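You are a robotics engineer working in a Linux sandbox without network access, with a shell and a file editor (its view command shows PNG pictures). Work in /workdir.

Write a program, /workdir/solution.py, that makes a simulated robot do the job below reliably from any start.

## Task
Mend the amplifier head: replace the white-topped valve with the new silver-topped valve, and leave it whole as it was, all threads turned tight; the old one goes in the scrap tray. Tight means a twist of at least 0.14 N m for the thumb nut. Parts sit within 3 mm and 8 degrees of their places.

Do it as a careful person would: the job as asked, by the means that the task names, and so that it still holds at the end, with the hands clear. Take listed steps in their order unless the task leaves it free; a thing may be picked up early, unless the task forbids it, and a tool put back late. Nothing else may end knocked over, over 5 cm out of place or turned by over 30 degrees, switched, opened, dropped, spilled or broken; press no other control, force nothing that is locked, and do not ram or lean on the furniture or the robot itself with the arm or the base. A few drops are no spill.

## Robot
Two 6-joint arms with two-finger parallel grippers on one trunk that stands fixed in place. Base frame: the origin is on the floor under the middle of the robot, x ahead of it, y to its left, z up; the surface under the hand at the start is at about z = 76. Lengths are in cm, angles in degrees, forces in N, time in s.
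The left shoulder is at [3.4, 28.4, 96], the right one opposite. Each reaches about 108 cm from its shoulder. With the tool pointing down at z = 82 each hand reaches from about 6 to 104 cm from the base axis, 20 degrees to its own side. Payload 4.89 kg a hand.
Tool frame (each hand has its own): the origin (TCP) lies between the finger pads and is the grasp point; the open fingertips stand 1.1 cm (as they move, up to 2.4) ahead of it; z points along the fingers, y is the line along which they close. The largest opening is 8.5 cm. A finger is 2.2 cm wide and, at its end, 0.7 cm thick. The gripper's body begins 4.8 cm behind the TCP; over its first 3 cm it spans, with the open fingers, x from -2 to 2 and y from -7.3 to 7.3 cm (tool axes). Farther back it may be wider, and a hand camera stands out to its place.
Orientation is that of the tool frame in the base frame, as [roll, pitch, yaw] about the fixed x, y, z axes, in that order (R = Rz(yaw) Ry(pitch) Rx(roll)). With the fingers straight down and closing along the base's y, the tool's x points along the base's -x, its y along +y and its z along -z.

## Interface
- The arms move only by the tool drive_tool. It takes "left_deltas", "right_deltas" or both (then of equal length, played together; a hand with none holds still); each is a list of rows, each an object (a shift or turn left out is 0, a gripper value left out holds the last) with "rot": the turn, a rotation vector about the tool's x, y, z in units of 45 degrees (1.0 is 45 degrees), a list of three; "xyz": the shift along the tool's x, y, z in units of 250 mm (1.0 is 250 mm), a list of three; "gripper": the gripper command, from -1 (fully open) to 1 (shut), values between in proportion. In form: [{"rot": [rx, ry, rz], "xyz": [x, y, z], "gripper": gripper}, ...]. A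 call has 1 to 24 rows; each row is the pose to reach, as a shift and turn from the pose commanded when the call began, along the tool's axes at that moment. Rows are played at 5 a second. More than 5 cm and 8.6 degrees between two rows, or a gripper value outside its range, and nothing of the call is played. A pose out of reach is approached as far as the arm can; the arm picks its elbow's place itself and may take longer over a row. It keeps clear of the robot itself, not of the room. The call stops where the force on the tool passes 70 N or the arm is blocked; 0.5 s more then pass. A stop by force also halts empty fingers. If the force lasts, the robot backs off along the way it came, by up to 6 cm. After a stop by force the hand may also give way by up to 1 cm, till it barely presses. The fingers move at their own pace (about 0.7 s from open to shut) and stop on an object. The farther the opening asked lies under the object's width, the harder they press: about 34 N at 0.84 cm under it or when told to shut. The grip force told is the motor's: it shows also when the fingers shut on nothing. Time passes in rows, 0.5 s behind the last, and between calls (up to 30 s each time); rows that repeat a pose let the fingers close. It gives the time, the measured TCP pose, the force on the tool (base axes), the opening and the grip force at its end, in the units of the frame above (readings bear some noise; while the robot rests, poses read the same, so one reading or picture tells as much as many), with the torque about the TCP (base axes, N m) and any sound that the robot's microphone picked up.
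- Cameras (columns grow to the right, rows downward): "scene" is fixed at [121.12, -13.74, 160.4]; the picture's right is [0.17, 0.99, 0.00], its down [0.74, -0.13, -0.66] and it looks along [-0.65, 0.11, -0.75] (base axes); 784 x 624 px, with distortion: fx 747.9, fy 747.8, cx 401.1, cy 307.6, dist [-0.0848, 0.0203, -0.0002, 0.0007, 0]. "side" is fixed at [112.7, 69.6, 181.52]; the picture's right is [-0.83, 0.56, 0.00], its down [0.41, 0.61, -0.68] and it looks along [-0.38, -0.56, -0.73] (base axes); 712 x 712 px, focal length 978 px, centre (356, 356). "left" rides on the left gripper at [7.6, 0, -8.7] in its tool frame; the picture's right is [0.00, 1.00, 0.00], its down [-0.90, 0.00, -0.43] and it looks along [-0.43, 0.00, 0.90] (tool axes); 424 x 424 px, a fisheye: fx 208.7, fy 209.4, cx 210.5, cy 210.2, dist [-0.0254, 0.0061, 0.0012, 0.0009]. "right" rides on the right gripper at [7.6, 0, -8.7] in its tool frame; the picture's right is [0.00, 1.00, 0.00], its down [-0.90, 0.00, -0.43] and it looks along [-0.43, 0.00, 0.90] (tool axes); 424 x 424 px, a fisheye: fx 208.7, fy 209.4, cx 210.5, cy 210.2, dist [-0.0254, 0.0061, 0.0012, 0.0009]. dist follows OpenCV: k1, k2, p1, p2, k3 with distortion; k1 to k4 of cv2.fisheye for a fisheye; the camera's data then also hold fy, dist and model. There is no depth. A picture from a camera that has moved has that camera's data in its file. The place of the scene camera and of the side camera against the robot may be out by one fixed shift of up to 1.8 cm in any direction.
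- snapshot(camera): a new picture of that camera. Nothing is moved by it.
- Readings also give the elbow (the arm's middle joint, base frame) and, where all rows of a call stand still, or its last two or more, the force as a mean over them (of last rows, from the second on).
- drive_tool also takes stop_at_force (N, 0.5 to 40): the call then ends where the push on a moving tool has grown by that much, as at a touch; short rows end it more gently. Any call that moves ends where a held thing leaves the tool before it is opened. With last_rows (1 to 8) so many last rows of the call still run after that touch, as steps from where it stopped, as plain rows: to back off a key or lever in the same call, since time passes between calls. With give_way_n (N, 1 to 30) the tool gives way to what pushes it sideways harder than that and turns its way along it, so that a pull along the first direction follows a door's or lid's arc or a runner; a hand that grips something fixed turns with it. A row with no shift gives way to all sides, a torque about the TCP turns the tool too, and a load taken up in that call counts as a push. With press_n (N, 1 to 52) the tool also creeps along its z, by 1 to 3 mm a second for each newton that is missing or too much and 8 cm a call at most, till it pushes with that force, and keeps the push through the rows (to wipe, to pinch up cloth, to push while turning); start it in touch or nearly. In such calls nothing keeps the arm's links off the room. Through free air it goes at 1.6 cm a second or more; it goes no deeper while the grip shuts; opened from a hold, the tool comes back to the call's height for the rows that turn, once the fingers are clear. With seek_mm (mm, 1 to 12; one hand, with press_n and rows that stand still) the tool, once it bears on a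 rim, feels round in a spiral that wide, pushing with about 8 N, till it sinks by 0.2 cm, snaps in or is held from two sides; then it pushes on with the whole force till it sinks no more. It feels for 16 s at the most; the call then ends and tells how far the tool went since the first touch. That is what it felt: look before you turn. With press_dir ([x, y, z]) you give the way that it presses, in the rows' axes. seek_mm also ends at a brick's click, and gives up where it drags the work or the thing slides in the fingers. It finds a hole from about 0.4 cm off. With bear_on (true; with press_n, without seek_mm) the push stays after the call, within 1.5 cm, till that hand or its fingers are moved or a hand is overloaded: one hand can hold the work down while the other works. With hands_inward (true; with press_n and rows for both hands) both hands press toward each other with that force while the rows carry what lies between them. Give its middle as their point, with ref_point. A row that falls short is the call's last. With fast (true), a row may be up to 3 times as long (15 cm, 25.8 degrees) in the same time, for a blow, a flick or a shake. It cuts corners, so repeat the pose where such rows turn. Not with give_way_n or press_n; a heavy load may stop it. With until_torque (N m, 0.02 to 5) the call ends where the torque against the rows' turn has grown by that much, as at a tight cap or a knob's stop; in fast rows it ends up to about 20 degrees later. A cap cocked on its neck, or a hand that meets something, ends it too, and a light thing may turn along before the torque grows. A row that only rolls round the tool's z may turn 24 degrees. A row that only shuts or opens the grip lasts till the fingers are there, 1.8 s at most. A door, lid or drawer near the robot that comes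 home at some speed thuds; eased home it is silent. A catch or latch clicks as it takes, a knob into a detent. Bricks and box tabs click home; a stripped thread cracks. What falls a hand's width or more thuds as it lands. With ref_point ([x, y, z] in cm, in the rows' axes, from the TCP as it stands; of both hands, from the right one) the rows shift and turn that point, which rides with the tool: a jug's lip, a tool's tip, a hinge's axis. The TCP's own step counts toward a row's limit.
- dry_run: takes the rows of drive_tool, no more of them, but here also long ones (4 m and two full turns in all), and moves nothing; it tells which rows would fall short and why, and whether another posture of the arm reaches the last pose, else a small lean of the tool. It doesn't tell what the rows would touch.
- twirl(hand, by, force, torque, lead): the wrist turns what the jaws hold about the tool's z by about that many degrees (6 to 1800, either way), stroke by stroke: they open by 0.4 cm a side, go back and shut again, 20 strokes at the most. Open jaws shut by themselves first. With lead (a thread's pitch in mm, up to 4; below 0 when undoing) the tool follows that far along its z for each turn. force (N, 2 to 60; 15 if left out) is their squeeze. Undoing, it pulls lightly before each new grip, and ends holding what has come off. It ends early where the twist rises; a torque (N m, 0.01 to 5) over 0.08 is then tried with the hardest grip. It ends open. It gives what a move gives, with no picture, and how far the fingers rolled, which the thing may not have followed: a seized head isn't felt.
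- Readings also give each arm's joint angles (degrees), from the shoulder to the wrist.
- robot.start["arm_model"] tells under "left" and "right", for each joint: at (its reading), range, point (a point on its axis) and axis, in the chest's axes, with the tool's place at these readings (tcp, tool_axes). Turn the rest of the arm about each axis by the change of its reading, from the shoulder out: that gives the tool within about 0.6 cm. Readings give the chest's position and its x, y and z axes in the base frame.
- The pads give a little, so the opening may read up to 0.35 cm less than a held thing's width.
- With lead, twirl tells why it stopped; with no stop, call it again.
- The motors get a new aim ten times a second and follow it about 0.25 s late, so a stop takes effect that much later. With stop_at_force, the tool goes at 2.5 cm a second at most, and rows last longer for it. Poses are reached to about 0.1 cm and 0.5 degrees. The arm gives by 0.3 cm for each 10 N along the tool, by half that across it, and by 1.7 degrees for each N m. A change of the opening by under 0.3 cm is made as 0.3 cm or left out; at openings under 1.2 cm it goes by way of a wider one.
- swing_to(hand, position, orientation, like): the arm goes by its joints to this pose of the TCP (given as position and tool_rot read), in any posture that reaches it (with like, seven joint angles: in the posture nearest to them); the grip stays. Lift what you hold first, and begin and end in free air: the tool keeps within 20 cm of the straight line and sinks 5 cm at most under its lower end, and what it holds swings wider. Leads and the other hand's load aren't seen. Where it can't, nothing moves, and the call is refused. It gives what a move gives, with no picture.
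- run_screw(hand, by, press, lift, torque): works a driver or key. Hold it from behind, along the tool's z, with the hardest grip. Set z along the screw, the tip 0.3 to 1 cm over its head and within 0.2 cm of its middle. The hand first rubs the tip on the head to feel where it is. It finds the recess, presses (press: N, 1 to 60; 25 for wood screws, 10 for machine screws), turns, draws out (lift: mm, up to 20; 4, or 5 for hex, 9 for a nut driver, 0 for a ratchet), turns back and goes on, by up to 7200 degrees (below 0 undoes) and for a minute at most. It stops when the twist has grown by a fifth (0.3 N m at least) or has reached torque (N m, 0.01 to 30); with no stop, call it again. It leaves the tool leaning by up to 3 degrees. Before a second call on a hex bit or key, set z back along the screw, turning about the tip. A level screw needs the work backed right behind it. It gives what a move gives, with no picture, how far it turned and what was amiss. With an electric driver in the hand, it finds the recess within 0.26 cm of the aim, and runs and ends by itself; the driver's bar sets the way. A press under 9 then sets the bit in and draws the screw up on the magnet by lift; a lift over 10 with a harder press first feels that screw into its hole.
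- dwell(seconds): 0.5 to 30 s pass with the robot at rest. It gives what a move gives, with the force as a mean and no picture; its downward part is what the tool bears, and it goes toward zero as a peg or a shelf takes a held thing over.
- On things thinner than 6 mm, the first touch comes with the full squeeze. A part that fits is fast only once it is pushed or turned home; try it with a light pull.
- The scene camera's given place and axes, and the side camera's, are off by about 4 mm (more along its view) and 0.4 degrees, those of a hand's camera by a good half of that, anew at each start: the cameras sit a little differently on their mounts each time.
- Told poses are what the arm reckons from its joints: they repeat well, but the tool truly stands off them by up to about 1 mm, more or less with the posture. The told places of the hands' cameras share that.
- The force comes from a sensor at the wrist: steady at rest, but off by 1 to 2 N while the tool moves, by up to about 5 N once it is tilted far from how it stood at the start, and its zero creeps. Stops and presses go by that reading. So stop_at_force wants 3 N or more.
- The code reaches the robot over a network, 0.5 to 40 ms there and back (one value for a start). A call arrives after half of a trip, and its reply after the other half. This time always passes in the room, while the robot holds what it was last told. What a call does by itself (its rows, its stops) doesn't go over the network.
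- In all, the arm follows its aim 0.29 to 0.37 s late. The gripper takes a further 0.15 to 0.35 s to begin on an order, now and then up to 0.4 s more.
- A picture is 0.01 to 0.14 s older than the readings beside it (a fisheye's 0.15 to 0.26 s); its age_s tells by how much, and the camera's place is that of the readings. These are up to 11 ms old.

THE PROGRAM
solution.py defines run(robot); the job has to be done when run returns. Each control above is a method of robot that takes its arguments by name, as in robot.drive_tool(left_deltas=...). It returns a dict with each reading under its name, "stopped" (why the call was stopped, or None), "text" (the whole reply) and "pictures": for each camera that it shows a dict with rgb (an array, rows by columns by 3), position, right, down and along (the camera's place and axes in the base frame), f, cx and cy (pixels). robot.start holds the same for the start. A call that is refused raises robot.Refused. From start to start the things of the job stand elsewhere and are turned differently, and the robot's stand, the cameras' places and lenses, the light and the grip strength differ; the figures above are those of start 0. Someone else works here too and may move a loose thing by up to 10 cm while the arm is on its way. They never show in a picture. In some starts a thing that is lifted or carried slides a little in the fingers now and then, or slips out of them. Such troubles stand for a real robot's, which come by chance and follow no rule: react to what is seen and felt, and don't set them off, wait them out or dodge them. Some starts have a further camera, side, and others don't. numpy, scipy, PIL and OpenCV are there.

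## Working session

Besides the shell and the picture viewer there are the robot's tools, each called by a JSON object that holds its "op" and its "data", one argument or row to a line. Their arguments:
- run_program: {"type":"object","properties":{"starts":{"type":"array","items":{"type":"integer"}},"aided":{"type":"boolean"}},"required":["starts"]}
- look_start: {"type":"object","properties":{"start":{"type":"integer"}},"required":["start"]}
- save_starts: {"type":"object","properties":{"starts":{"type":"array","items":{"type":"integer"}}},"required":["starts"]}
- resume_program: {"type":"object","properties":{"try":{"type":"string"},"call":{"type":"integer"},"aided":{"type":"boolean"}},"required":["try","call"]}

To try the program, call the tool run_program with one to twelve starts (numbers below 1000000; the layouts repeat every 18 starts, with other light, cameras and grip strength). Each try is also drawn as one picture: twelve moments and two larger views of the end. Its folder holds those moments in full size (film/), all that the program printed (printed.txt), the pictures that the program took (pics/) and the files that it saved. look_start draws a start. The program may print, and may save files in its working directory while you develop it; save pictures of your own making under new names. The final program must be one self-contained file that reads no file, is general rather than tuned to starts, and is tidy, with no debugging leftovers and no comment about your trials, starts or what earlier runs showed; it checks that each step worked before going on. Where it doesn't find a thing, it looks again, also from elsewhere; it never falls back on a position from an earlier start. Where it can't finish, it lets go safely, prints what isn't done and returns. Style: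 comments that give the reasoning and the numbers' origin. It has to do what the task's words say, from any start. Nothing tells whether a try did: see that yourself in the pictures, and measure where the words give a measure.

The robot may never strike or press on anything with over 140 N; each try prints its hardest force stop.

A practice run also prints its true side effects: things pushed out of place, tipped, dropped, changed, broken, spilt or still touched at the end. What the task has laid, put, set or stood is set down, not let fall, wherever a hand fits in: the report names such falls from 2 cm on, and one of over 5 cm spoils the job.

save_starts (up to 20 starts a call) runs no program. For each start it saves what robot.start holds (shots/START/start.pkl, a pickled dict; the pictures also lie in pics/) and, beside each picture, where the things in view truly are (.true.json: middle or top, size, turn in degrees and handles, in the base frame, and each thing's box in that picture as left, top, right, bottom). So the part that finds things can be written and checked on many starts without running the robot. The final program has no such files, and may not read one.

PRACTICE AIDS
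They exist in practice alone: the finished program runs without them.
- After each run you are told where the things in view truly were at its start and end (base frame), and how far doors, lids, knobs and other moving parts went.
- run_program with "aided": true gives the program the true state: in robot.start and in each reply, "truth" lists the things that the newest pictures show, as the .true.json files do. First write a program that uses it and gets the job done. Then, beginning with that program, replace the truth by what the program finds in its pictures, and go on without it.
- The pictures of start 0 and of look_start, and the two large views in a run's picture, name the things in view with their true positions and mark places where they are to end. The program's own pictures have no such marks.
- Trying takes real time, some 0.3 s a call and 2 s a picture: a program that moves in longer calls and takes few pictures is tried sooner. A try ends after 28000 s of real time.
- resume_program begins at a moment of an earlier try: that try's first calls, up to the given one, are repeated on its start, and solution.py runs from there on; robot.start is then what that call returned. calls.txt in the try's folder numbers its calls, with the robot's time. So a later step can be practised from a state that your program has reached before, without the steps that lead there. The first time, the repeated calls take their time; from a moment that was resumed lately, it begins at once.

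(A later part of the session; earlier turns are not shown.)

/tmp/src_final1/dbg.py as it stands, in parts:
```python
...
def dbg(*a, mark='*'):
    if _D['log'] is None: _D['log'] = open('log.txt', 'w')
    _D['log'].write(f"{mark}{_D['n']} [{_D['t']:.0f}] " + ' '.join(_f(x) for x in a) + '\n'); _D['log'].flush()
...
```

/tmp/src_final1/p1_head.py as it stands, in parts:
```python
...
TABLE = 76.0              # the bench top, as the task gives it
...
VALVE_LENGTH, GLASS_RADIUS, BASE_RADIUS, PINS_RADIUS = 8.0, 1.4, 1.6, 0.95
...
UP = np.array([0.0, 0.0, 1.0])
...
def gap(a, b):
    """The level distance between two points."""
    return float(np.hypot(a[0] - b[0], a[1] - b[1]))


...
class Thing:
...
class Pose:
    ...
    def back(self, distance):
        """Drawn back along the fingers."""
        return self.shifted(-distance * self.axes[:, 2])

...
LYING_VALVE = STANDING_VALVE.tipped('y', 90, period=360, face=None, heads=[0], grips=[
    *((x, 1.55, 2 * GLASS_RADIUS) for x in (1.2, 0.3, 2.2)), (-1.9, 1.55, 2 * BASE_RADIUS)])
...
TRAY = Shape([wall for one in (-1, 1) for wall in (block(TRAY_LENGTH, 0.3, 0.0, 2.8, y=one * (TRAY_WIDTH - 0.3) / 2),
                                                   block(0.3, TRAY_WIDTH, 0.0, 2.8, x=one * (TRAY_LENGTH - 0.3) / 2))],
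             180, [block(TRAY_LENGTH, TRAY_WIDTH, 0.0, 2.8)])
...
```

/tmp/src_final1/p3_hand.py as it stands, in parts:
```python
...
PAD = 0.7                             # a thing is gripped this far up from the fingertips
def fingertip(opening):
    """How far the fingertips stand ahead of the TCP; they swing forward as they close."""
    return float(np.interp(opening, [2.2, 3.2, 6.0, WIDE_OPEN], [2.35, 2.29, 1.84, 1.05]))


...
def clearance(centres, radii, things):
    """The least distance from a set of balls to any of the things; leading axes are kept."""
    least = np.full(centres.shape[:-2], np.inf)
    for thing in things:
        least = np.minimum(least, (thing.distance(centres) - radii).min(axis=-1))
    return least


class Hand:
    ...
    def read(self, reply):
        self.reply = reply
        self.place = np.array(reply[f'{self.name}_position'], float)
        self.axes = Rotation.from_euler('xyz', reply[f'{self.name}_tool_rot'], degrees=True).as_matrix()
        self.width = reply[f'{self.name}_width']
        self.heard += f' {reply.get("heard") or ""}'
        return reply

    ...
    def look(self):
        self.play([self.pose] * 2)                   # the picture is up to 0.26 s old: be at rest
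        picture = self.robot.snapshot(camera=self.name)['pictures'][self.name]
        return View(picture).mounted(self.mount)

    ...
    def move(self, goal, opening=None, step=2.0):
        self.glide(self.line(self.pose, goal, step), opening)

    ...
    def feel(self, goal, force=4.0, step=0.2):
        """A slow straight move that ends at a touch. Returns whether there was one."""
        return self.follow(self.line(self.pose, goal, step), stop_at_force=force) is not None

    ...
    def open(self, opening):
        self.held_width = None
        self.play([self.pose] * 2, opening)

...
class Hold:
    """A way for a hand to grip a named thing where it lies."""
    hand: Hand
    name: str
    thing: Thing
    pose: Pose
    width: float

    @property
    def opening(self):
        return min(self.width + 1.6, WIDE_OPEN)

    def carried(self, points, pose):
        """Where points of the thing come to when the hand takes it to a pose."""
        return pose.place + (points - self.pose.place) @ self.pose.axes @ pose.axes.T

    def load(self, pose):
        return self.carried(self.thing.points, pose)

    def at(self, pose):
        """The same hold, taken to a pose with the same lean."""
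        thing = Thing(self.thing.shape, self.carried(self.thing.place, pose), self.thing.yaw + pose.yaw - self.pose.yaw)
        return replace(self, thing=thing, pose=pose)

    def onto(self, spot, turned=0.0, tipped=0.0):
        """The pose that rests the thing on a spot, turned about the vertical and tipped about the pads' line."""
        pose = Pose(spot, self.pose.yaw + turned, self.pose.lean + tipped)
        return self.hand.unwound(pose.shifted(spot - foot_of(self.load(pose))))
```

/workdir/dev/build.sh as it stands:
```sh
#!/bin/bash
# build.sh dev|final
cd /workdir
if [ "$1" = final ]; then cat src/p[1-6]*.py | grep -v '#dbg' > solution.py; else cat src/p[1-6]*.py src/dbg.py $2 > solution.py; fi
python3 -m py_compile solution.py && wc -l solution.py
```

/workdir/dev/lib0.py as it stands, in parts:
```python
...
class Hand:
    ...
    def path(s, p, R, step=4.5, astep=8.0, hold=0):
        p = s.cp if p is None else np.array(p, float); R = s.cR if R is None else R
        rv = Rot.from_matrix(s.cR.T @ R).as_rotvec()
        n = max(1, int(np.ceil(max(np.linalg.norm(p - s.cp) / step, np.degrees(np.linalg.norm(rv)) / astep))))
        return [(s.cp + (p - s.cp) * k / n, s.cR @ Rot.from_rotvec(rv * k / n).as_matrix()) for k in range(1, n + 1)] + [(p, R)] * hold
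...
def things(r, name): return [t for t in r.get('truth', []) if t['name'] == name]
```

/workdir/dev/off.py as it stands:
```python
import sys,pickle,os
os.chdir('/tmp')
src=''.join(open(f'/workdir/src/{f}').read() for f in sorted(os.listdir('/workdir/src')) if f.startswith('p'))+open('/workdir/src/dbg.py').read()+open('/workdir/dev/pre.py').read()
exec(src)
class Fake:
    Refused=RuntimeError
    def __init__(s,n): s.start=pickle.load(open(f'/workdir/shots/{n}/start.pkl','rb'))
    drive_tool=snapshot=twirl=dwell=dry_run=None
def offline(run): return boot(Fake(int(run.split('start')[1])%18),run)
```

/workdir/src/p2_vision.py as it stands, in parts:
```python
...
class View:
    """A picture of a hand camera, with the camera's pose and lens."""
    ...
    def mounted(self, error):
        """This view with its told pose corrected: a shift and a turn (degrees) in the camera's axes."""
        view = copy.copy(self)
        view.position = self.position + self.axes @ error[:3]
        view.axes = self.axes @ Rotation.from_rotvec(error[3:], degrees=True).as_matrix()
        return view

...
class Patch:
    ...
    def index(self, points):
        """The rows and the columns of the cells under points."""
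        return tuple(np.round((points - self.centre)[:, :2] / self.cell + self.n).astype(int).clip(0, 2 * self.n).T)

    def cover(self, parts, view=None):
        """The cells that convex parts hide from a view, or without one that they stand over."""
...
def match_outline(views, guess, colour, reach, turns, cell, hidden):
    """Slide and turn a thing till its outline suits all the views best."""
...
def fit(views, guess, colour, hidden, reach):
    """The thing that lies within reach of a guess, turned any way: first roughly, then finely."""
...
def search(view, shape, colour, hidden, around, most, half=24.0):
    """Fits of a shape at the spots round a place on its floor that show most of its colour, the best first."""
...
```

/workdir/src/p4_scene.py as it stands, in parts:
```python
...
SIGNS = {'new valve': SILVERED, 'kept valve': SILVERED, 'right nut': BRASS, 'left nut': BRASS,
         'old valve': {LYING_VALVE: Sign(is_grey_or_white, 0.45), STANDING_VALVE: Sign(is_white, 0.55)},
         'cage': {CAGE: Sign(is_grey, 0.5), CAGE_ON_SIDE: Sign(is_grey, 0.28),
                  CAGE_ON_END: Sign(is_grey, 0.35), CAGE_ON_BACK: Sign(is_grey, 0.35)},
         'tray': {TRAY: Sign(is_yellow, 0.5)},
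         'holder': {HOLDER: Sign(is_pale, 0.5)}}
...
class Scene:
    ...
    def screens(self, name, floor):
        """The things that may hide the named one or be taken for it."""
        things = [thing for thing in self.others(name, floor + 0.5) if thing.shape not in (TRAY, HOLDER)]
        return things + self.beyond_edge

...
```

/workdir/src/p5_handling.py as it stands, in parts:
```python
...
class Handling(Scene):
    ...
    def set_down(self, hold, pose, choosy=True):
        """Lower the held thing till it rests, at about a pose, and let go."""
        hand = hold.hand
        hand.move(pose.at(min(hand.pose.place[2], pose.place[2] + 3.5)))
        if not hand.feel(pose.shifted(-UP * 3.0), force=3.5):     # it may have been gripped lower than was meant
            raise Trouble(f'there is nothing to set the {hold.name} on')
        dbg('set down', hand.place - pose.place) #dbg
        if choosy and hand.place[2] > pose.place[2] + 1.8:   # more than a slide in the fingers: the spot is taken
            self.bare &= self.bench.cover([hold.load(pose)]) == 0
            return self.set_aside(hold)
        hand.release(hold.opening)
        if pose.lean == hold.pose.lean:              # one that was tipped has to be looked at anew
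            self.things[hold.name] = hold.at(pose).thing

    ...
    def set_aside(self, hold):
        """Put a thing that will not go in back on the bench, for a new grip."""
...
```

View /workdir/runs/061_start141/film.png

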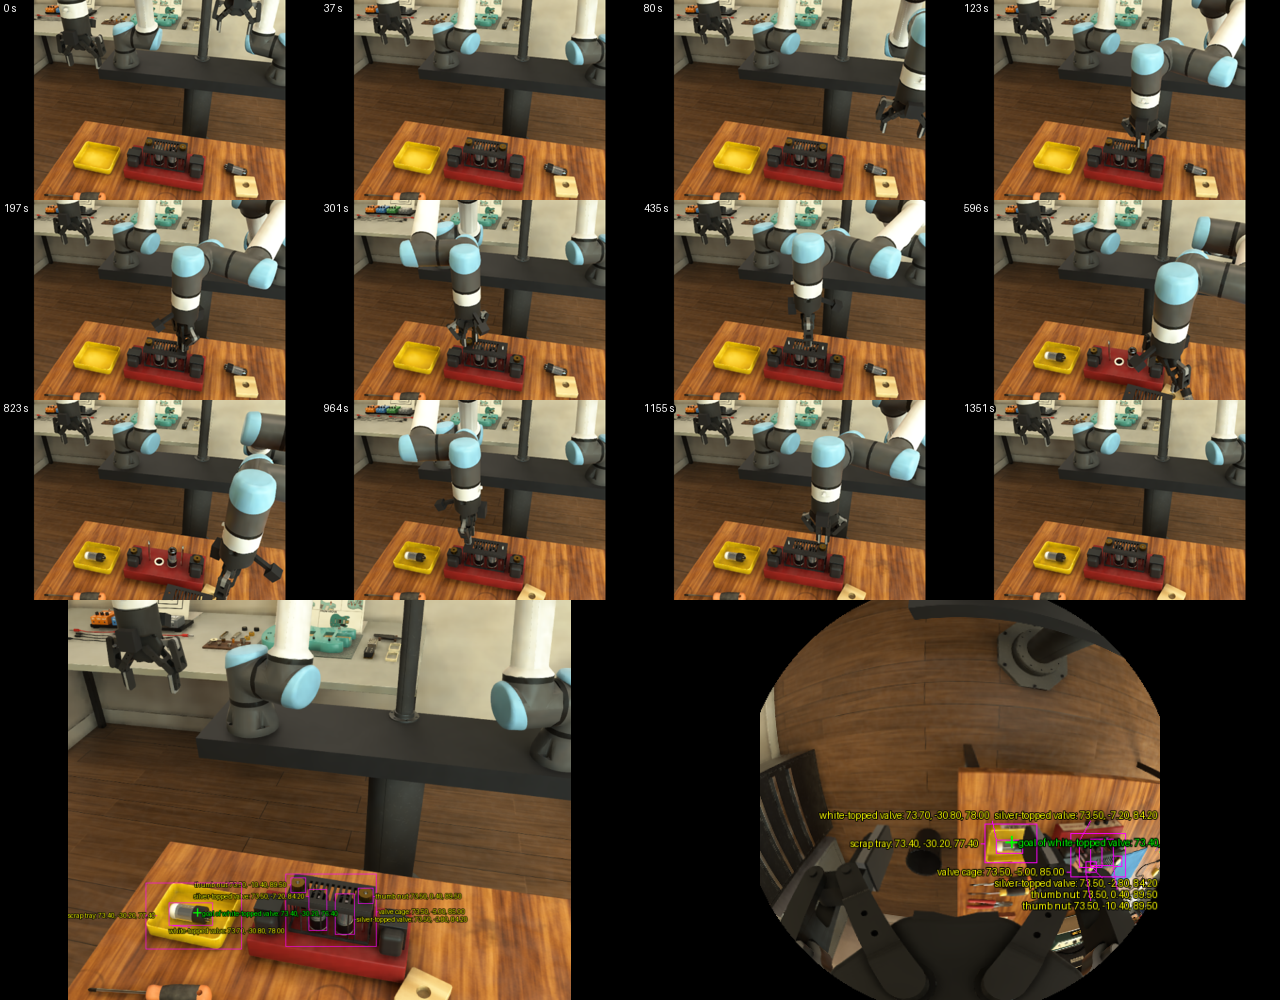

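```bash
cd /workdir && awk '/take new valve \[69.05/{f=1} f{print; n++} n>30{exit}' runs/061_start141/log.txt | cut -c1-200; ls runs/061_start141/pics | grep png | tr '\n' ' '; echo; dev/lg 061_start133 200 | grep -A14 "STEP push the new" ; dev/lg 061_start142 200 | grep -A22 "STEP put the cage on"; dev/lg 061_start134 200 | grep -A14 "STEP push the new"
```

```text
*234 [536] take new valve [69.05 18.54 76.  ] 75.36 -> [69.04 18.36 76.  ] 76.49 0.77 left 75.36 0
 235 [537] l 1x [68.59 16.51 84.14] 76 0 err [-0.06 -0.15  0.1 ] o=4.800000000000001 w=4.83 gf=0.1 f=[0.2, -0.8, -0.7] m=0.0   
 236 [538] l 2x [68.59 16.51 84.14] 76 0 err [-0.06 -0.15  0.11] o=4.800000000000001 w=4.83 gf=0.1 f=[0.0, -1.0, -0.9] m=0.01   
 237 [542] l 13x [68.59 16.51 79.14] 76 0 err [ 0.02 -0.01  0.07] o=None w=4.83 gf=0.1 f=[0.2, -1.3, 0.4] m=-0.01 stop_at_force=6.00  
 238 [543] l 2x [68.59 16.51 79.14] 76 0 err [ 0.01 -0.01  0.06] o=0.0 w=3.13 gf=43.5 f=[-0.3, -1.2, 0.0] m=0.01   
*238 [543] carry new valve left [68.59 16.51 79.14] -> [69.21 29.59 79.14] 15.36 0.00 lowest max 81.20 10
 239 [545] l 4x [68.59 16.51 80.64] 76 0 err [-0.03  0.01  0.02] o=None w=3.13 gf=43.7 f=[0.5, -1.2, -1.3] m=-0.05   
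 240 [546] l 2x [68.59 16.51 84.34] 76 0 err [-0.04 -0.   -0.04] o=None w=3.13 gf=0.6 f=[0.2, -1.4, -1.7] m=-0.02   
 241 [549] l 9x [69.21 29.59 84.34] 15 0 err [ 0.01 -0.   -0.05] o=None w=3.13 gf=43.9 f=[0.7, -0.8, -0.5] m=-0.01   
 242 [550] l 1x [69.21 29.59 82.64] 15 0 err [-0.14 -0.07  1.38] o=None w=3.13 gf=43.4 f=[-9.8, -2.7, 30.0] m=0.03   
 243 [551] l 24x [69.16 29.56 79.29] 15 0 err [-0.04 -0.07  4.69] o=None w=3.15 gf=43.8 f=[-0.4, -2.5, 3.4] m=-0.02 stop_at_force=3.50 stopped in row 3 (left hand)=the force on the tool changed by as 
*243 [551] set down [-0.09 -0.1   4.84]
*243 [551] carry new valve left [69.12 29.49 83.98] -> [78.77 13.94 79.14] -163.51 0.00 lowest max 81.20 27
 244 [553] l 1x [69.12 29.49 84.34] 16 0 err [ 0.08  0.12 -0.11] o=None w=3.13 gf=43.9 f=[-0.2, -2.2, -1.5] m=0.01   
 245 [554] l 1x [69.12 29.49 84.34] 16 0 err [ 0.09  0.11 -0.09] o=None w=3.13 gf=44.5 f=[0.0, -2.2, -1.5] m=0.0   
 246 [559] l 24x [78.03 15.14 84.34] -150 0 err [0.13 0.35 0.18] o=None w=3.15 gf=43.9 f=[-0.4, 6.5, 5.2] m=0.07   
 247 [560] l 2x [78.77 13.94 84.34] -164 0 err [-0.07 -0.2  -0.16] o=None w=3.19 gf=44.1 f=[1.2, 3.2, 0.7] m=0.15   
 248 [561] l 1x [78.77 13.94 82.64] -164 0 err [-0.11 -0.23  0.12] o=None w=3.15 gf=44.0 f=[-0.8, 2.2, 6.1] m=0.15   
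 249 [563] l 24x [78.77 13.94 77.91] -164 0 err [-0.11 -0.41  3.76] o=None w=3.15 gf=43.9 f=[0.4, -0.8, 0.3] m=-0.01 stop_at_force=3.50 stopped in row 8 (left hand)=the force on the tool changed by as
*249 [563] set down [-0.11 -0.41  2.53]
 250 [564] l 2x [78.66 13.53 81.67] -164 -0 err [-0.06  0.06 -0.01] o=4.800000000000001 w=4.81 gf=0.0 f=[1.0, -1.0, -0.2] m=-0.01   
 251 [566] l 5x [78.66 13.53 83.67] -164 -0 err [-0.04  0.06  0.01] o=None w=4.81 gf=0.1 f=[0.0, -1.1, -0.9] m=-0.03   
 252 [567] l 2x [78.67 13.53 86.67] -164 -0 err [0.03 0.07 0.02] o=None w=4.81 gf=0.1 f=[0.2, -1.1, -1.6] m=-0.02   
 254 [570] l 3x [78.67 13.53 95.2 ] -164 -0 err [0.11 0.05 0.01] o=None w=4.81 gf=0.1 f=[-0.1, -1.3, -0.5] m=-0.01   
 255 [572] l 5x [78.77 13.94 85.14] -164 0 err [0.03 0.08 0.01] o=8.5 w=8.53 gf=0.1 f=[0.8, -0.6, -0.6] m=0.0   
 256 [573] l 2x [78.77 13.94 85.14] -164 0 err [0.02 0.07 0.  ] o=None w=8.53 gf=0.0 f=[0.4, -0.9, -0.1] m=0.0   
 257 [573] snap left
*257 [573] take new valve [76.95 13.4  76.  ] -163.51 -> [78.09 13.81 76.  ] -139.82 0.41 left -163.51 0
*257 [573] again new valve the new valve is not where it was
 258 [574] l 3x [78.77 13.94 95.2 ] -164 0 err [0.05 0.08 0.01] o=None w=8.53 gf=0.1 f=[0.6, -2.0, -0.4] m=-0.01   
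 259 [576] l 7x [ 76.15  12.14 102.  ] -122 0 err [ 0.17 -0.02  0.01] o=8.5 w=8.53 gf=0.1 f=[0.9, -1.1, -0.8] m=-0.01   
000_left.png 000_right.png 000_scene.png 000_side.png 005_right.png 008_right.png 012_right.png 016_right.png 019_right.png 023_right.png 027_right.png 034_left.png 038_left.png 042_left.png 045_left.png 049_left.png 055_left.png 059_left.png 064_right.png 068_right.png 073_left.png 077_left.png 080_left.png 236_right.png 239_right.png 242_right.png 246_right.png 259_right.png 268_right.png 273_left.png 298_left.png 302_left.png 305_left.png 308_left.png 313_left.png 317_left.png 321_left.png 326_left.png 329_left.png 332_left.png 335_left.png 339_left.png 343_left.png 347_left.png 350_left.png 353_left.png 357_left.png 375_left.png 380_left.png 385_left.png 389_left.png 394_left.png 412_left.png 416_left.png 421_left.png 426_left.png 449_left.png 473_left.png 504_left.png 560_right.png 
*228 [494] STEP push the new valve home
*233 [504] take new valve [53.37 23.19 76.  ] -112.20 -> [53.46 23.11 76.  ] -109.79 0.72 left -112.20 45.00
*237 [511] carry new valve left [52.67 20.91 78.69] -> [60.91 19.01 82.34] -112.20 -45.00 lowest max 81.82 14
!239 [514] l 3x [52.67 20.91 84.52] -110 45 err [0.01 0.04 0.02] o=None w=0.0 gf=24.6 f=[-0.3, -0.5, -1.4] m=0.0  stopped in row 3 (left hand)=the held thing left the tool; the commanded pose is now t
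*239 [514] LOST left [52.68 20.95 84.54] 0.00
*239 [514] again new valve it has slipped out of the fingers
*247 [525] find new valve ((LYING_VALVE [53.77 17.59 76.  ] 251.26 0.65) (STANDING_VALVE [53.66 20.78 76.  ] 0.00 0.74) (STANDING_VALVE [52.64 17.47 76.  ] 0.00 0.61))
*253 [534] confirm ((LYING_VALVE [54.02 17.73 76.  ] 252.76 0.74) (STANDING_VALVE [53.33 18.87 76.  ] 0.00 0.58))
*258 [542] take new valve [54.02 17.73 76.  ] -107.24 -> [53.99 17.66 76.  ] -108.91 0.70 left -107.24 45.00
*262 [550] carry new valve left [53.19 15.31 78.76] -> [60.82 19.04 82.34] -107.24 -45.00 lowest max 81.82 14
*267 [561] set down [0.07 0.01 0.35]
*274 [570] find new valve ((LYING_VALVE [64.32 11.86 86.15] 344.45 0.46) (LYING_VALVE [60.09 13.97 76.  ] 68.34 0.57) (STANDING_VALVE [60.11 17.06 76.  ] 0.00 0.87))
*280 [580] confirm ((LYING_VALVE [61.99 16.99 76.  ] 393.63 0.25) (STANDING_VALVE [60.14 17.07 76.  ] 0.00 0.90))
*284 [584] take new valve [60.14 17.07 76.  ] 315.00 -> [60.17 17.14 76.  ] 315.00 0.90 left -45.00 0
*288 [591] carry new valve left [60.17 17.14 83.21] -> [63.35 -2.2  87.41] -90.13 0.00 lowest max 83.70 25
*292 [633] STEP put the cage on
*298 [643] take cage [86.   4.5 76. ] 89.84 -> [87.03  5.72 76.  ] 177.26 0.11 left -90.16 0
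*298 [643] again cage the cage is not where it was
*302 [648] find cage ((CAGE [94.    2.09 76.  ] 94.51 0.69) (CAGE [94.    2.09 76.  ] 94.50 0.64))
*310 [680] confirm ((CAGE [94.    2.07 76.  ] 94.39 0.68) (CAGE_ON_SIDE [95.09  1.84 76.  ] 273.93 0.22) (CAGE_ON_END [93.84  4.54 76.  ] 93.64 0.24) (CAGE_ON_BACK [94.02  2.05 76.  ] 94.34 0.35))
*315 [692] take cage [94.    2.07 76.  ] 94.39 -> [93.9   2.14 76.  ] 94.32 0.87 left 94.39 45.00
*319 [700] carry cage left [93.83  2.99 83.15] -> [90.43  5.35 83.15] 94.39 45.00 lowest max 81.20 4
!321 [703] l 2x [93.83  2.99 88.35] 94 45 err [ 0.08 -0.08  0.03] o=None w=4.56 gf=0.2 f=[0.8, 1.5, -1.1] m=-0.05  stopped in row 2 (left hand)=the held thing left the tool; the commanded pose is now 
*321 [703] LOST left [93.91  2.91 88.38] 4.56
*321 [703] again cage it has slipped out of the fingers
*330 [720] find cage ((CAGE [93.67  3.21 76.  ] 92.83 0.76) (CAGE [93.67  3.2  76.  ] 92.87 0.71))
*338 [754] confirm ((CAGE [93.63  3.1  76.  ] 92.80 0.76) (CAGE_ON_SIDE [93.15  2.75 76.  ] 92.63 0.20) (CAGE_ON_END [93.84  2.09 76.  ] 272.69 0.24) (CAGE_ON_BACK [93.69  3.11 76.  ] 92.89 0.37))
*343 [766] take cage [93.63  3.1  76.  ] 92.80 -> [93.59  3.21 76.  ] 92.73 0.89 left 92.80 45.00
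*347 [774] carry cage left [93.55  4.06 83.15] -> [90.46  5.35 83.15] 92.80 45.00 lowest max 81.20 4
*352 [784] set down [-0.05 -0.02  0.08]
*360 [792] take cage [90.5  4.5 76. ] 92.80 -> [90.33  4.41 76.  ] 92.52 0.91 left 92.80 16
*364 [801] carry cage left [90.32  4.74 83.46] -> [73.35 -4.71 88.46] 89.63 16.00 lowest max 92.70 15
*369 [815] cage touch [-0.01  0.03  1.42]
!370 [819] l 4x [73.34 -4.68 89.88] 89 16 err [ 0.12  0.   -1.29] o=None w=5.56 gf=39.7 f=[1.0, 0.3, 0.9] m=0.01 press_n=10 seek_mm=5 the left tool went since the first touch=(0.11 -0.02 -1.28) stoppe
*370 [819] cage seek [0.11 0.03 0.13]
*379 [838] cage end right 0.02
*385 [853] cage end left 0.26
*386 [858] rubbed 0.01
*228 [511] STEP push the new valve home
*233 [520] take new valve [70.68 14.07 76.  ] 73.80 -> [70.62 14.12 76.  ] 73.71 0.72 left 73.80 45.00
*237 [528] carry new valve left [71.28 16.37 78.69] -> [75.2  25.95 82.34] 73.80 -45.00 lowest max 81.82 14
*242 [538] set down [ 0.04 -0.03  2.12]
*242 [538] carry new valve left [75.24 25.92 84.46] -> [88.25 15.8  78.69] 73.71 45.00 lowest max 81.82 14
*247 [548] set down [-0.04  0.05  1.01]
*255 [558] take new valve [87.6  13.55 76.  ] 73.71 -> [85.76 11.31 76.  ] 424.01 0.65 left 73.71 45.00
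*255 [558] again new valve the new valve is not where it was
*260 [568] find new valve ((LYING_VALVE [80.79  6.99 86.15] 195.20 0.47) (LYING_VALVE [85.84 11.52 76.  ] 62.72 0.72) (STANDING_VALVE [86.34 10.91 76.  ] 0.00 0.72) (STANDING_VALVE [88.12 14.05 76.  ]
*268 [591] confirm ((LYING_VALVE [85.84 11.62 76.  ] 63.88 0.73) (STANDING_VALVE [85.68 11.34 76.  ] 0.00 0.30))
*273 [624] take new valve [85.84 11.62 76.  ] 63.88 -> [85.76 11.39 76.  ] 64.16 0.76 left 63.88 45.00
*277 [632] carry new valve left [86.78 13.49 78.69] -> [86.59 18.89 82.34] 33.88 -45.00 lowest max 83.78 15
*282 [644] set down [ 0.06  0.02 -0.27]
*290 [657] find new valve ((LYING_VALVE [82.64  6.71 86.15] 253.06 0.57) (STANDING_VALVE [87.47 19.51 76.  ] 0.00 0.83))
*296 [667] confirm ((LYING_VALVE [85.39 19.03 76.  ] 332.04 0.27) (STANDING_VALVE [87.47 19.47 76.  ] 0.00 0.88))
```

```bash
cd /workdir && awk '/carry old valve/{f=1} f{print; n++} n>14{exit}' runs/061_start136/log.txt | cut -c1-190; echo; python3 - <<'EOF'
import glob,re,collections
rows=collections.defaultdict(list)
for f in sorted(glob.glob('/workdir/runs/0[3-6]*/log.txt')):
    last=None
    for l in open(f):
        m=re.search(r'carry (old valve|new valve|cage|left nut|right nut)',l)
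        if m: last=m.group(1)
        m=re.search(r'set down \[\s*(\S+)\s+(\S+)\s+([-\d.]+)',l)
        if m and last: rows[last].append((float(m.group(3)),f.split('/')[-2]))
for k,v in rows.items(): print(k,len(v),[x for x in v if x[0]>0.7])
EOF
sed -n 22,66p src/p5_handling.py
```

```text
*213 [463] carry old valve right [78.44  2.42 87.4 ] -> [ 73.35 -20.23  80.41] 135.21 60.00 lowest max 86.83 27
 214 [465] r 4x [78.44  2.42 88.9 ] 90 -8 err [-0.02  0.01 -0.04] o=None w=2.85 gf=33.4 f=[-0.1, 0.3, -0.8] m=-0.03   
 215 [466] r 1x [78.44  2.42 90.9 ] 90 -8 err [-0.03  0.01 -0.05] o=None w=2.85 gf=34.4 f=[0.3, 0.5, -0.1] m=0.01   
 216 [472] r 24x [ 70.62 -20.23  85.03] 135 60 err [-0.05  0.01  0.  ] o=None w=2.85 gf=34.3 f=[-2.8, -0.6, 0.1] m=0.26   
 217 [472] r 2x [ 73.35 -20.23  85.03] 135 60 err [-0.05 -0.03  0.  ] o=None w=2.85 gf=33.3 f=[-2.2, -1.1, -0.5] m=0.26   
 218 [474] r 2x [ 73.35 -20.23  85.03] 135 60 err [-0.06 -0.02 -0.01] o=None w=2.85 gf=33.5 f=[-2.2, -1.1, -0.6] m=0.25   
 219 [474] snap right
*219 [474] tray from the hand [ 75.45 -22.31  76.  ] [ 73.99 -23.74  76.  ] 182.92 0.41
*219 [474] carry old valve right [ 73.35 -20.23  85.03] -> [ 72.48 -21.15  80.41] 120.21 60.00 lowest max 81.17 5
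 220 [475] r 1x [ 73.35 -20.23  85.07] 135 60 err [-0.06 -0.02 -0.04] o=None w=2.85 gf=34.2 f=[-2.2, -1.1, -0.6] m=0.26   
 221 [476] r 1x [ 73.35 -20.23  85.07] 135 60 err [-0.06 -0.02 -0.04] o=None w=2.85 gf=33.7 f=[-2.2, -1.0, -0.6] m=0.26   
 222 [477] r 4x [ 72.48 -21.15  85.18] 120 60 err [-0.05  0.08 -0.01] o=None w=2.85 gf=33.8 f=[-2.1, -1.0, -0.6] m=0.27   
 223 [478] r 1x [ 72.48 -21.15  83.91] 120 60 err [-0.03  0.01 -0.04] o=None w=2.85 gf=33.6 f=[-2.1, -0.7, 0.6] m=0.24   
 224 [482] r 24x [ 72.48 -21.15  79.19] 120 60 err [-0.07  0.    1.31] o=None w=2.85 gf=33.7 f=[-2.2, -0.9, 0.9] m=0.3 stop_at_force=3.50 stopped in row 20 (right hand)=the force on the tool
*224 [482] set down [-0.07  0.    0.09]

left nut 69 [(2.09, '060_start123')]
right nut 56 []
cage 51 [(4.28, '030_start16'), (0.96, '030_start19'), (1.37, '034_start36'), (1.09, '034_start36'), (0.81, '034_start39'), (0.74, '034_start43'), (1.44, '034_start52'), (0.71, '034_start53'), (1.1, '061_start141')]
old valve 42 []
new valve 52 [(1.06, '030_start30'), (2.12, '061_start134'), (1.01, '061_start134'), (4.84, '061_start141'), (2.53, '061_start141')]
        if not (hand.reaches(pose, spare) and hand.reaches(pose.back(2), spare)):
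            return -1.0
        floor = hold.load(pose)[:, 2].min()
        centres, radii = hand.balls(pose, hold.opening)
        if (centres[:, 2] - radii).min() < floor + 0.1 or not hand.reaches(self.lifted(hold, pose), spare):
            return -1.0
        approach = np.arange(0, 7, 2)[:, None, None] * pose.axes[:, 2]
        return min(1.0, clearance(centres - approach, radii, self.others(hold.name, floor)).min())

    def off_clutter(self, hold, pose, room):
        """Whether the open hand, on its way in to a pose, keeps over or beside all that is on the bench."""
        centres, radii = hold.hand.balls(pose, hold.opening)
        centres, radii = np.vstack([centres - back * pose.axes[:, 2] for back in (0, 1.5, 3)]), np.tile(radii, 3)
        return ((centres[:, 2] - radii > TABLE + CLUTTER) | (room[self.bench.index(centres)] > radii)).all()

    def lifted(self, hold, pose):
        """The pose at the least height to which hand and load can come down and still be clear."""
        centres, radii = hold.hand.balls(pose, hold.width)
        load = hold.load(pose)
        slide = min(1.5, np.ptp(load, axis=0).max() / 5)         # how far it may sink in the fingers
        load = np.vstack([load, load - UP * slide])
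        centres, radii = np.vstack([centres, load]), np.r_[radii, np.zeros(len(load))]
        # From over the highest thing down to just over the clutter.
        rises = np.arange(STUD_TOP + 1.0, TABLE + CLUTTER + 0.5, -0.5) - (centres[:, 2] - radii).min()
        clear = clearance(centres + rises[:, None, None] * UP, radii, self.others(hold.name)) > 0.9
        return pose.shifted(UP * rises[max(np.cumprod(clear).sum() - 1, 0)])

    def route(self, hold, start, goal, spare=0.0):
        """The poses from over start to over goal, straight or round the amp, whichever keeps the load lower."""
        hand, across = hold.hand, heading(self.amp.yaw + 90)
        best, least = None, np.inf
        for aside, toll in ((None, 0.0), (-8.5, 2.0), (8.5, 2.5)):
            corners = [pose.shifted(across * (aside - (foot_of(hold.load(pose)) - self.amp.place) @ across))
                       for pose in (start, goal) if aside is not None]
            stops = [start, *corners, goal]
            way = [start] + [pose for a, b in zip(stops, stops[1:]) for pose in hand.line(a, b, 1.5)]
            # Rise a step early and sink a step late, as the arm cuts corners; then smooth it to ramps.
            heights = ndimage.maximum_filter1d([self.lifted(hold, pose).place[2] for pose in way], 3)
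            heights = (heights - 1.5 * np.abs(np.subtract.outer(range(len(way)), range(len(way))))).max(axis=1)
            way = [pose.at(height) for pose, height in zip(way, heights)]
            if heights.max() + toll < least and all(hand.reaches(pose, spare) for pose in way):
                best, least = way, heights.max() + toll
        return best

    def holds(self, name, thing, leans, turns=None, spare=0.3):
```

```bash
cd /workdir && python3 - <<'EOF'
import glob,re,numpy as np
for f in sorted(glob.glob('/workdir/runs/0[3-6]*/log.txt')):
    for l in open(f):
        m=re.search(r'tray from the hand \[(.*?)\] \[(.*?)\] (\S+) (\S+)',l)
        if m:
            a,b=(np.array(m.group(i).split(),float) for i in (1,2))
            print(f.split('/')[-2][:3]+'_'+f.split('/')[-2][9:], f'{np.linalg.norm(a-b):.1f}', m.group(4), end=' | ')
EOF
echo; ls runs/061_start136/pics | grep png | tr '\n' ' '
```

```text
030_1 0.1 0.53 | 030_11 0.0 0.63 | 030_15 0.1 0.62 | 030_19 0.1 0.52 | 030_21 0.1 0.61 | 030_24 0.2 0.59 | 030_30 0.1 0.57 | 030_32 0.2 0.60 | 030_4 0.0 0.59 | 030_5 0.0 0.62 | 030_9 0.1 0.48 | 034_36 0.0 0.44 | 034_38 0.1 0.48 | 034_39 0.1 0.49 | 034_42 0.3 0.48 | 034_43 0.1 0.49 | 034_44 0.1 0.50 | 034_46 0.1 0.47 | 034_48 0.1 0.47 | 034_49 0.1 0.47 | 034_52 0.1 0.41 | 034_53 0.1 0.48 | 034_55 0.2 0.43 | 037_42 0.1 0.70 | 038_43 7.8 0.61 | 039_38 0.1 0.49 | 040_39 0.0 0.49 | 041_42 0.3 0.48 | 042_44 0.1 0.49 | 043_49 0.1 0.49 | 061_132 0.1 0.50 | 061_133 0.1 0.45 | 061_134 0.1 0.45 | 061_135 0.2 0.45 | 061_136 2.0 0.41 | 061_137 0.1 0.47 | 061_138 0.1 0.50 | 061_139 0.2 0.50 | 061_140 0.0 0.48 | 061_141 0.1 0.50 | 061_142 0.2 0.45 | 061_143 0.1 0.48 | 
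000_left.png 000_right.png 000_scene.png 000_side.png 005_right.png 008_right.png 012_right.png 016_right.png 019_right.png 023_right.png 027_right.png 034_left.png 038_left.png 042_left.png 045_left.png 049_left.png 055_left.png 059_left.png 064_right.png 068_right.png 073_left.png 077_left.png 080_left.png 233_left.png 238_right.png 241_right.png 244_right.png 257_right.png 269_right.png 275_left.png 293_left.png 310_left.png 313_left.png 316_left.png 320_left.png 343_right.png 373_left.png 430_right.png 
```

```bash
cd /workdir && python3 -c "
from PIL import Image, ImageDraw
fs=['061_start136/pics/244_right','061_start136/pics/257_right','061_start136/pics/269_right']
W=Image.new('RGB',(424*3,424))
for i,n in enumerate(fs):
    im=Image.open(f'runs/{n}.png').convert('RGB'); ImageDraw.Draw(im).text((5,5),n); W.paste(im,(i*424,0))
W.save('/tmp/s136.png')
"; grep -n "tray" runs/038_start43/log.txt | cut -c1-200; grep -n -A16 "def into_tray" src/p6_job.py; grep -n "find tray" -A1 runs/061_start136/log.txt | cut -c1-200;  grep -n "confirm ((TRAY" runs/061_start136/log.txt | cut -c1-200
```

```text
10:*7 [440] find tray ((TRAY [ 69.49 -29.02  76.  ] 92.57 0.85))
18:*13 [449]   truth tray [ 69.49 -28.96  76.  ] 92.65 (([ 69.6 -28.9  77.4] -87.00 0))
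35:*27 [476] tray from the hand [ 63.49 -33.96  76.  ] [ 69.48 -29.    76.  ] 92.31 0.61
220:    def into_tray(self, hold):
221-        tipped = LAYING_LEAN - hold.pose.lean if hold.thing.shape is STANDING_VALVE else 0.0
222-        spot = at_height(self.things['tray'].place, TRAY_FLOOR)
223-        return self.roomiest(hold, [hold.onto(spot, turned, tipped) for turned in range(0, 360, 15)])
224-
225-    def lay_in_tray(self, hold, pose):
226-        tray = self.things['tray']
227-        seen = fit([hold.hand.look()], tray, is_yellow, self.screens('tray', TABLE), 12.0)
228-        dbg('tray from the hand', tray.place, seen.place, seen.yaw, seen.score) #dbg
229-        if seen.score > 0.8 * SIGNS['tray'][TRAY].least and gap(seen.place, tray.place) > 2.0:      # it has been moved
230-            self.things['tray'] = seen
231-            pose = next(iter(self.into_tray(hold)), pose)
232-            self.carry(hold, pose)
233-        self.set_down(hold, pose)
234-        self.things.pop('old valve', None)
235-        view = self.look_at(self.things['tray'].place)
236-        dbg_truth('old valve', tray) #dbg
224:*201 [444] find tray ((TRAY [ 75.48 -22.34  76.  ] 92.61 0.83))
225- 202 [447] r 8x [ 76.73 -21.52  95.2 ] 33 0 err [-0.12  0.1  -0.28] o=8.5 w=8.52 gf=0.1 f=[-0.3, 0.3, -0.2] m=-0.01   
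231:*207 [452] confirm ((TRAY [ 75.45 -22.31  76.  ] 92.69 0.81))
```

View /tmp/s136.png

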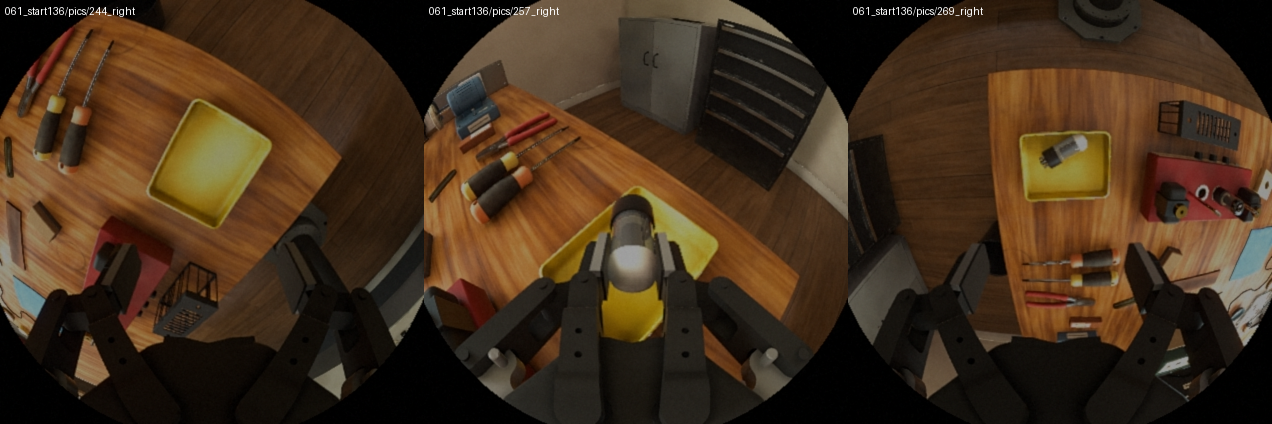

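```bash
cd /workdir && python3 - <<'EOF'
def edit(p, *pairs):
    s=open(p).read()
    for a,b in pairs:
        assert s.count(a)==1,(a,s.count(a)); s=s.replace(a,b)
    open(p,'w').write(s)
edit('src/p3_hand.py',
("""    pose: Pose
    width: float
""","""    pose: Pose
    width: float
    sag: float = 0.0      # how far the thing may since have sunk in the fingers, by a touch that came early
"""))
edit('src/p5_handling.py',
("""        slide = min(1.5, np.ptp(load, axis=0).max() / 5)         # how far it may sink in the fingers
""","""        slide = hold.sag + min(1.5, np.ptp(load, axis=0).max() / 5)      # how far it may sink in the fingers
"""),
("""        clear = clearance(centres + rises""","""        if hold.thing.shape is LYING_VALVE:          # it may also swing about the pads till it hangs
            pads = pose.back(PAD - fingertip(hold.width)).place
            hanging = pads - UP * (np.linalg.norm(hold.load(pose) - pads, axis=1).max() - BASE_RADIUS)
            centres, radii = np.vstack([centres, hanging]), np.r_[radii, BASE_RADIUS]
        clear = clearance(centres + rises"""),
("""        hand.move(pose.at(min(hand.pose.place[2], pose.place[2] + 3.5)))
""","""        hand.feel(pose.at(min(hand.pose.place[2], pose.place[2] + 3.5)), force=6.0, step=0.5)
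"""),
("""        if choosy and hand.place[2] > pose.place[2] + 1.8:   # more than a slide in the fingers: the spot is taken
            self.bare &= self.bench.cover([hold.load(pose)]) == 0
            return self.set_aside(hold)
""","""        early = hand.place[2] - pose.place[2]
        if choosy and early > 1.8:                   # the spot is taken, or the thing has swung in the fingers
            self.bare &= self.bench.cover([hold.load(pose)]) == 0
            return self.set_aside(replace(hold, sag=early))
"""))
edit('src/p6_job.py',
("""        tray = self.things['tray']
        seen = fit([hold.hand.look()], tray, is_yellow, self.screens('tray', TABLE), 12.0)
        dbg('tray from the hand', tray.place, seen.place, seen.yaw, seen.score) #dbg
        if seen.score > 0.8 * SIGNS['tray'][TRAY].least and gap(seen.place, tray.place) > 2.0:      # it has been moved
""","""        tray, views, hidden = self.things['tray'], [hold.hand.look()], self.screens('tray', TABLE)
        seen, unmoved = (fit(views, tray, is_yellow, hidden, reach) for reach in (12.0, 0.5))
        dbg('tray from the hand', tray.place, seen.place, seen.yaw, seen.score, 'unmoved', unmoved.score) #dbg
        # Often only a corner shows, and that fits either way round: a move has to fit clearly better.
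        if seen.score > max(0.8 * SIGNS['tray'][TRAY].least, unmoved.score + 0.1):
"""))
EOF
sed -n 186,222p src/p5_handling.py
cat > dev/y6.py <<'EOF'
exec(open('/workdir/dev/off.py').read())
import json
from PIL import Image
job = offline('061_start136')
p = json.load(open('/workdir/runs/061_start136/pics/257_right.json')); p['rgb'] = np.array(Image.open('/workdir/runs/061_start136/pics/257_right.png').convert('RGB'))
v = View(p).mounted(job.right.mount)
for d in ((0, 0), (1, 0), (0, 1), (2, 0), (0, 2), (-2, 0), (0, -2), (1.5, 1.5), (-1.5, -1.5), (3, 0), (0, -3), (0, 3), (-3, 0), (5, 5), (-6, 0)):
    tray = Thing(TRAY, np.array([75.45 + d[0], -22.31 + d[1], 76.]), 92.69)
    a, b = (fit([v], tray, is_yellow, job.screens('tray', TABLE), r) for r in (12.0, 0.5))
    print(d, a.place, round(a.yaw), round(a.score, 2), b.place, round(b.yaw), round(b.score, 2))
EOF
python3 dev/y6.py
```

```text
            hand.move(hand.pose.toward(way[0], 1.5 / max(rise, 1.5)), step=0.4)       # slowly out of its seat
            hand.move(way[0])
            hand.glide(way[1:])
        finally:
            self.last_seen[hold.name] = hold.at(hand.pose).thing
        dbg_held(hold, 'carried') #dbg

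    def set_down(self, hold, pose, choosy=True):
        """Lower the held thing till it rests, at about a pose, and let go."""
        hand = hold.hand
        hand.feel(pose.at(min(hand.pose.place[2], pose.place[2] + 3.5)), force=6.0, step=0.5)
        if not hand.feel(pose.shifted(-UP * 3.0), force=3.5):     # it may have been gripped lower than was meant
            raise Trouble(f'there is nothing to set the {hold.name} on')
        dbg('set down', hand.place - pose.place) #dbg
        early = hand.place[2] - pose.place[2]
        if choosy and early > 1.8:                   # the spot is taken, or the thing has swung in the fingers
            self.bare &= self.bench.cover([hold.load(pose)]) == 0
            return self.set_aside(replace(hold, sag=early))
        hand.release(hold.opening)
        if pose.lean == hold.pose.lean:              # one that was tipped has to be looked at anew
            self.things[hold.name] = hold.at(pose).thing

    def shift(self, hold, pose):
        self.carry(hold, pose)
        self.set_down(hold, pose)

    def set_aside(self, hold):
        """Put a thing that will not go in back on the bench, for a new grip."""
        goals = (self.on_bench(hold.thing.place, cramped=cramped) for cramped in (False, True))
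        pose = next((pose for goal in goals for pose in goal(hold) if self.route(hold, hold.hand.pose, pose)), None)
        if pose is None:
            raise Trouble(f'there is no room for the {hold.name}')
        self.carry(hold, pose)
        self.set_down(hold, pose, choosy=False)

    def forget(self, name):
        """A thing is not where it was thought to be: free the hand, and look for it when it is next wanted."""
(0, 0) [ 73.99 -23.74  76.  ] 183 0.41 [ 75.4  -22.18  76.  ] 93 0.39
(1, 0) [ 73.98 -23.75  76.  ] 183 0.41 [ 75.37 -22.18  76.  ] 93 0.31
(0, 1) [ 73.99 -23.74  76.  ] 183 0.41 [ 75.4  -22.21  76.  ] 93 0.31
(2, 0) [ 74.   -23.74  76.  ] 183 0.41 [ 76.27 -22.15  76.  ] 93 0.23
(0, 2) [ 73.99 -23.73  76.  ] 183 0.41 [ 76.4  -21.31  76.  ] 263 0.22
(-2, 0) [ 73.97 -23.74  76.  ] 183 0.41 [ 73.95 -22.88  76.  ] 182 0.24
(0, -2) [ 73.99 -23.77  76.  ] 183 0.41 [ 74.21 -23.74  76.  ] 182 0.24
(1.5, 1.5) [ 73.99 -23.74  76.  ] 183 0.42 [ 76.82 -21.19  76.  ] 258 0.24
(-1.5, -1.5) [ 73.99 -23.77  76.  ] 183 0.42 [ 73.99 -23.77  76.  ] 183 0.42
(3, 0) [ 74.01 -23.74  76.  ] 183 0.41 [ 78.39 -21.25  76.  ] 134 0.18
(0, -3) [ 73.99 -23.78  76.  ] 183 0.41 [ 75.57 -25.77  76.  ] 92 0.2
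(0, 3) [ 73.99 -23.72  76.  ] 183 0.41 [ 75.31 -20.34  76.  ] 93 0.12
(-3, 0) [ 73.96 -23.75  76.  ] 183 0.41 [ 73.69 -22.89  76.  ] 200 0.18
(5, 5) [ 74.02 -23.67  76.  ] 183 0.41 [ 80.53 -17.57  76.  ] 145 0.09
(-6, 0) [ 73.96 -23.75  76.  ] 183 0.41 [ 69.88 -22.65  76.  ] 106 0.24
```

```bash
cd /workdir && python3 - <<'EOF'
p='src/p6_job.py'; s=open(p).read()
a=s.index("        tray, views, hidden = self.things['tray']"); b=s.index("            self.things['tray'] = seen")
s=s[:a]+"""        tray, view = self.things['tray'], hold.hand.look()
        # Has it been moved? Often only a corner shows, which would also fit a quarter turn round.
        seen = match_outline([view], tray, is_yellow, 12.0, np.arange(-30, 31, 5), 0.2, self.screens('tray', TABLE))
        dbg('tray from the hand', tray.place, seen.place, seen.yaw, seen.score) #dbg
        if seen.score > 0.7 * SIGNS['tray'][TRAY].least and gap(seen.place, tray.place) > 2.0:
"""+s[b:]
open(p,'w').write(s)
EOF
cat > dev/y6.py <<'EOF'
exec(open('/workdir/dev/off.py').read())
import json, glob, re
from PIL import Image
for run in sorted(glob.glob('/workdir/runs/061_start*')):
    run = os.path.basename(run); job = offline(run)
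    log = open(f'/workdir/runs/{run}/log.txt').read()
    m = re.search(r'confirm \(\(TRAY \[(.*?)\] (\S+)', log)
    place, yaw = np.array(m.group(1).split(), float), float(m.group(2))
    for f in sorted(glob.glob(f'/workdir/runs/{run}/pics/*.json'))[20:]:
        p = json.load(open(f))
        if p['along'][2] > -0.7 and gap(p['position'], place) < 20 and 'right' in f: break
    else:
        fs = [f for f in sorted(glob.glob(f'/workdir/runs/{run}/pics/*right.json'))[10:]]
        f = min(fs, key=lambda f: abs(json.load(open(f))['along'][2])); p = json.load(open(f))
    p['rgb'] = np.array(Image.open(f[:-5] + '.png').convert('RGB'))
    v = View(p).mounted(job.right.mount); out = []
    for d in ((0, 0, 0), (5, 5, 8), (-6, 0, -13), (0, -9, 0)):
        s = match_outline([v], Thing(TRAY, place + [d[0], d[1], 0], yaw + d[2]), is_yellow, 12.0, np.arange(-30, 31, 5), 0.2, job.screens('tray', TABLE))
        out.append(f'{gap(s.place, place):.1f} {s.yaw - yaw:.0f} {s.score:.2f}')
    print(run, os.path.basename(f), out)
EOF
python3 dev/y6.py; dev/build.sh dev
```

```text
061_start132 284_right.json ['0.1 0 0.50', '0.8 -2 0.46', '0.6 1 0.48', '0.7 -0 0.49']
061_start133 255_right.json ['0.1 -0 0.46', '0.7 -2 0.44', '0.6 1 0.43', '0.7 -0 0.45']
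061_start134 257_right.json ['0.1 -0 0.45', '0.7 -2 0.42', '0.6 1 0.43', '0.7 -0 0.45']
061_start135 257_right.json ['0.3 1 0.45', '0.8 3 0.41', '0.7 2 0.44', '0.5 1 0.45']
061_start136 257_right.json ['0.1 -0 0.39', '0.4 -0 0.33', '0.5 1 0.37', '0.8 0 0.40']
061_start137 287_right.json ['0.1 0 0.47', '0.8 -2 0.46', '0.6 1 0.45', '0.7 0 0.47']
061_start138 259_right.json ['0.2 0 0.50', '0.2 -1 0.46', '0.5 2 0.48', '1.0 0 0.49']
061_start139 257_right.json ['0.2 0 0.50', '0.7 -2 0.46', '0.8 2 0.47', '0.7 0 0.50']
061_start140 256_right.json ['0.0 1 0.48', '0.5 3 0.47', '0.6 2 0.48', '0.8 1 0.48']
061_start141 259_right.json ['0.1 -0 0.50', '0.7 -0 0.46', '0.7 2 0.47', '0.8 -0 0.50']
061_start142 259_right.json ['0.1 1 0.45', '0.8 -1 0.43', '0.6 2 0.44', '0.7 1 0.45']
061_start143 257_right.json ['0.2 1 0.48', '0.7 -1 0.45', '0.8 2 0.48', '0.7 1 0.48']
1758 solution.py
```

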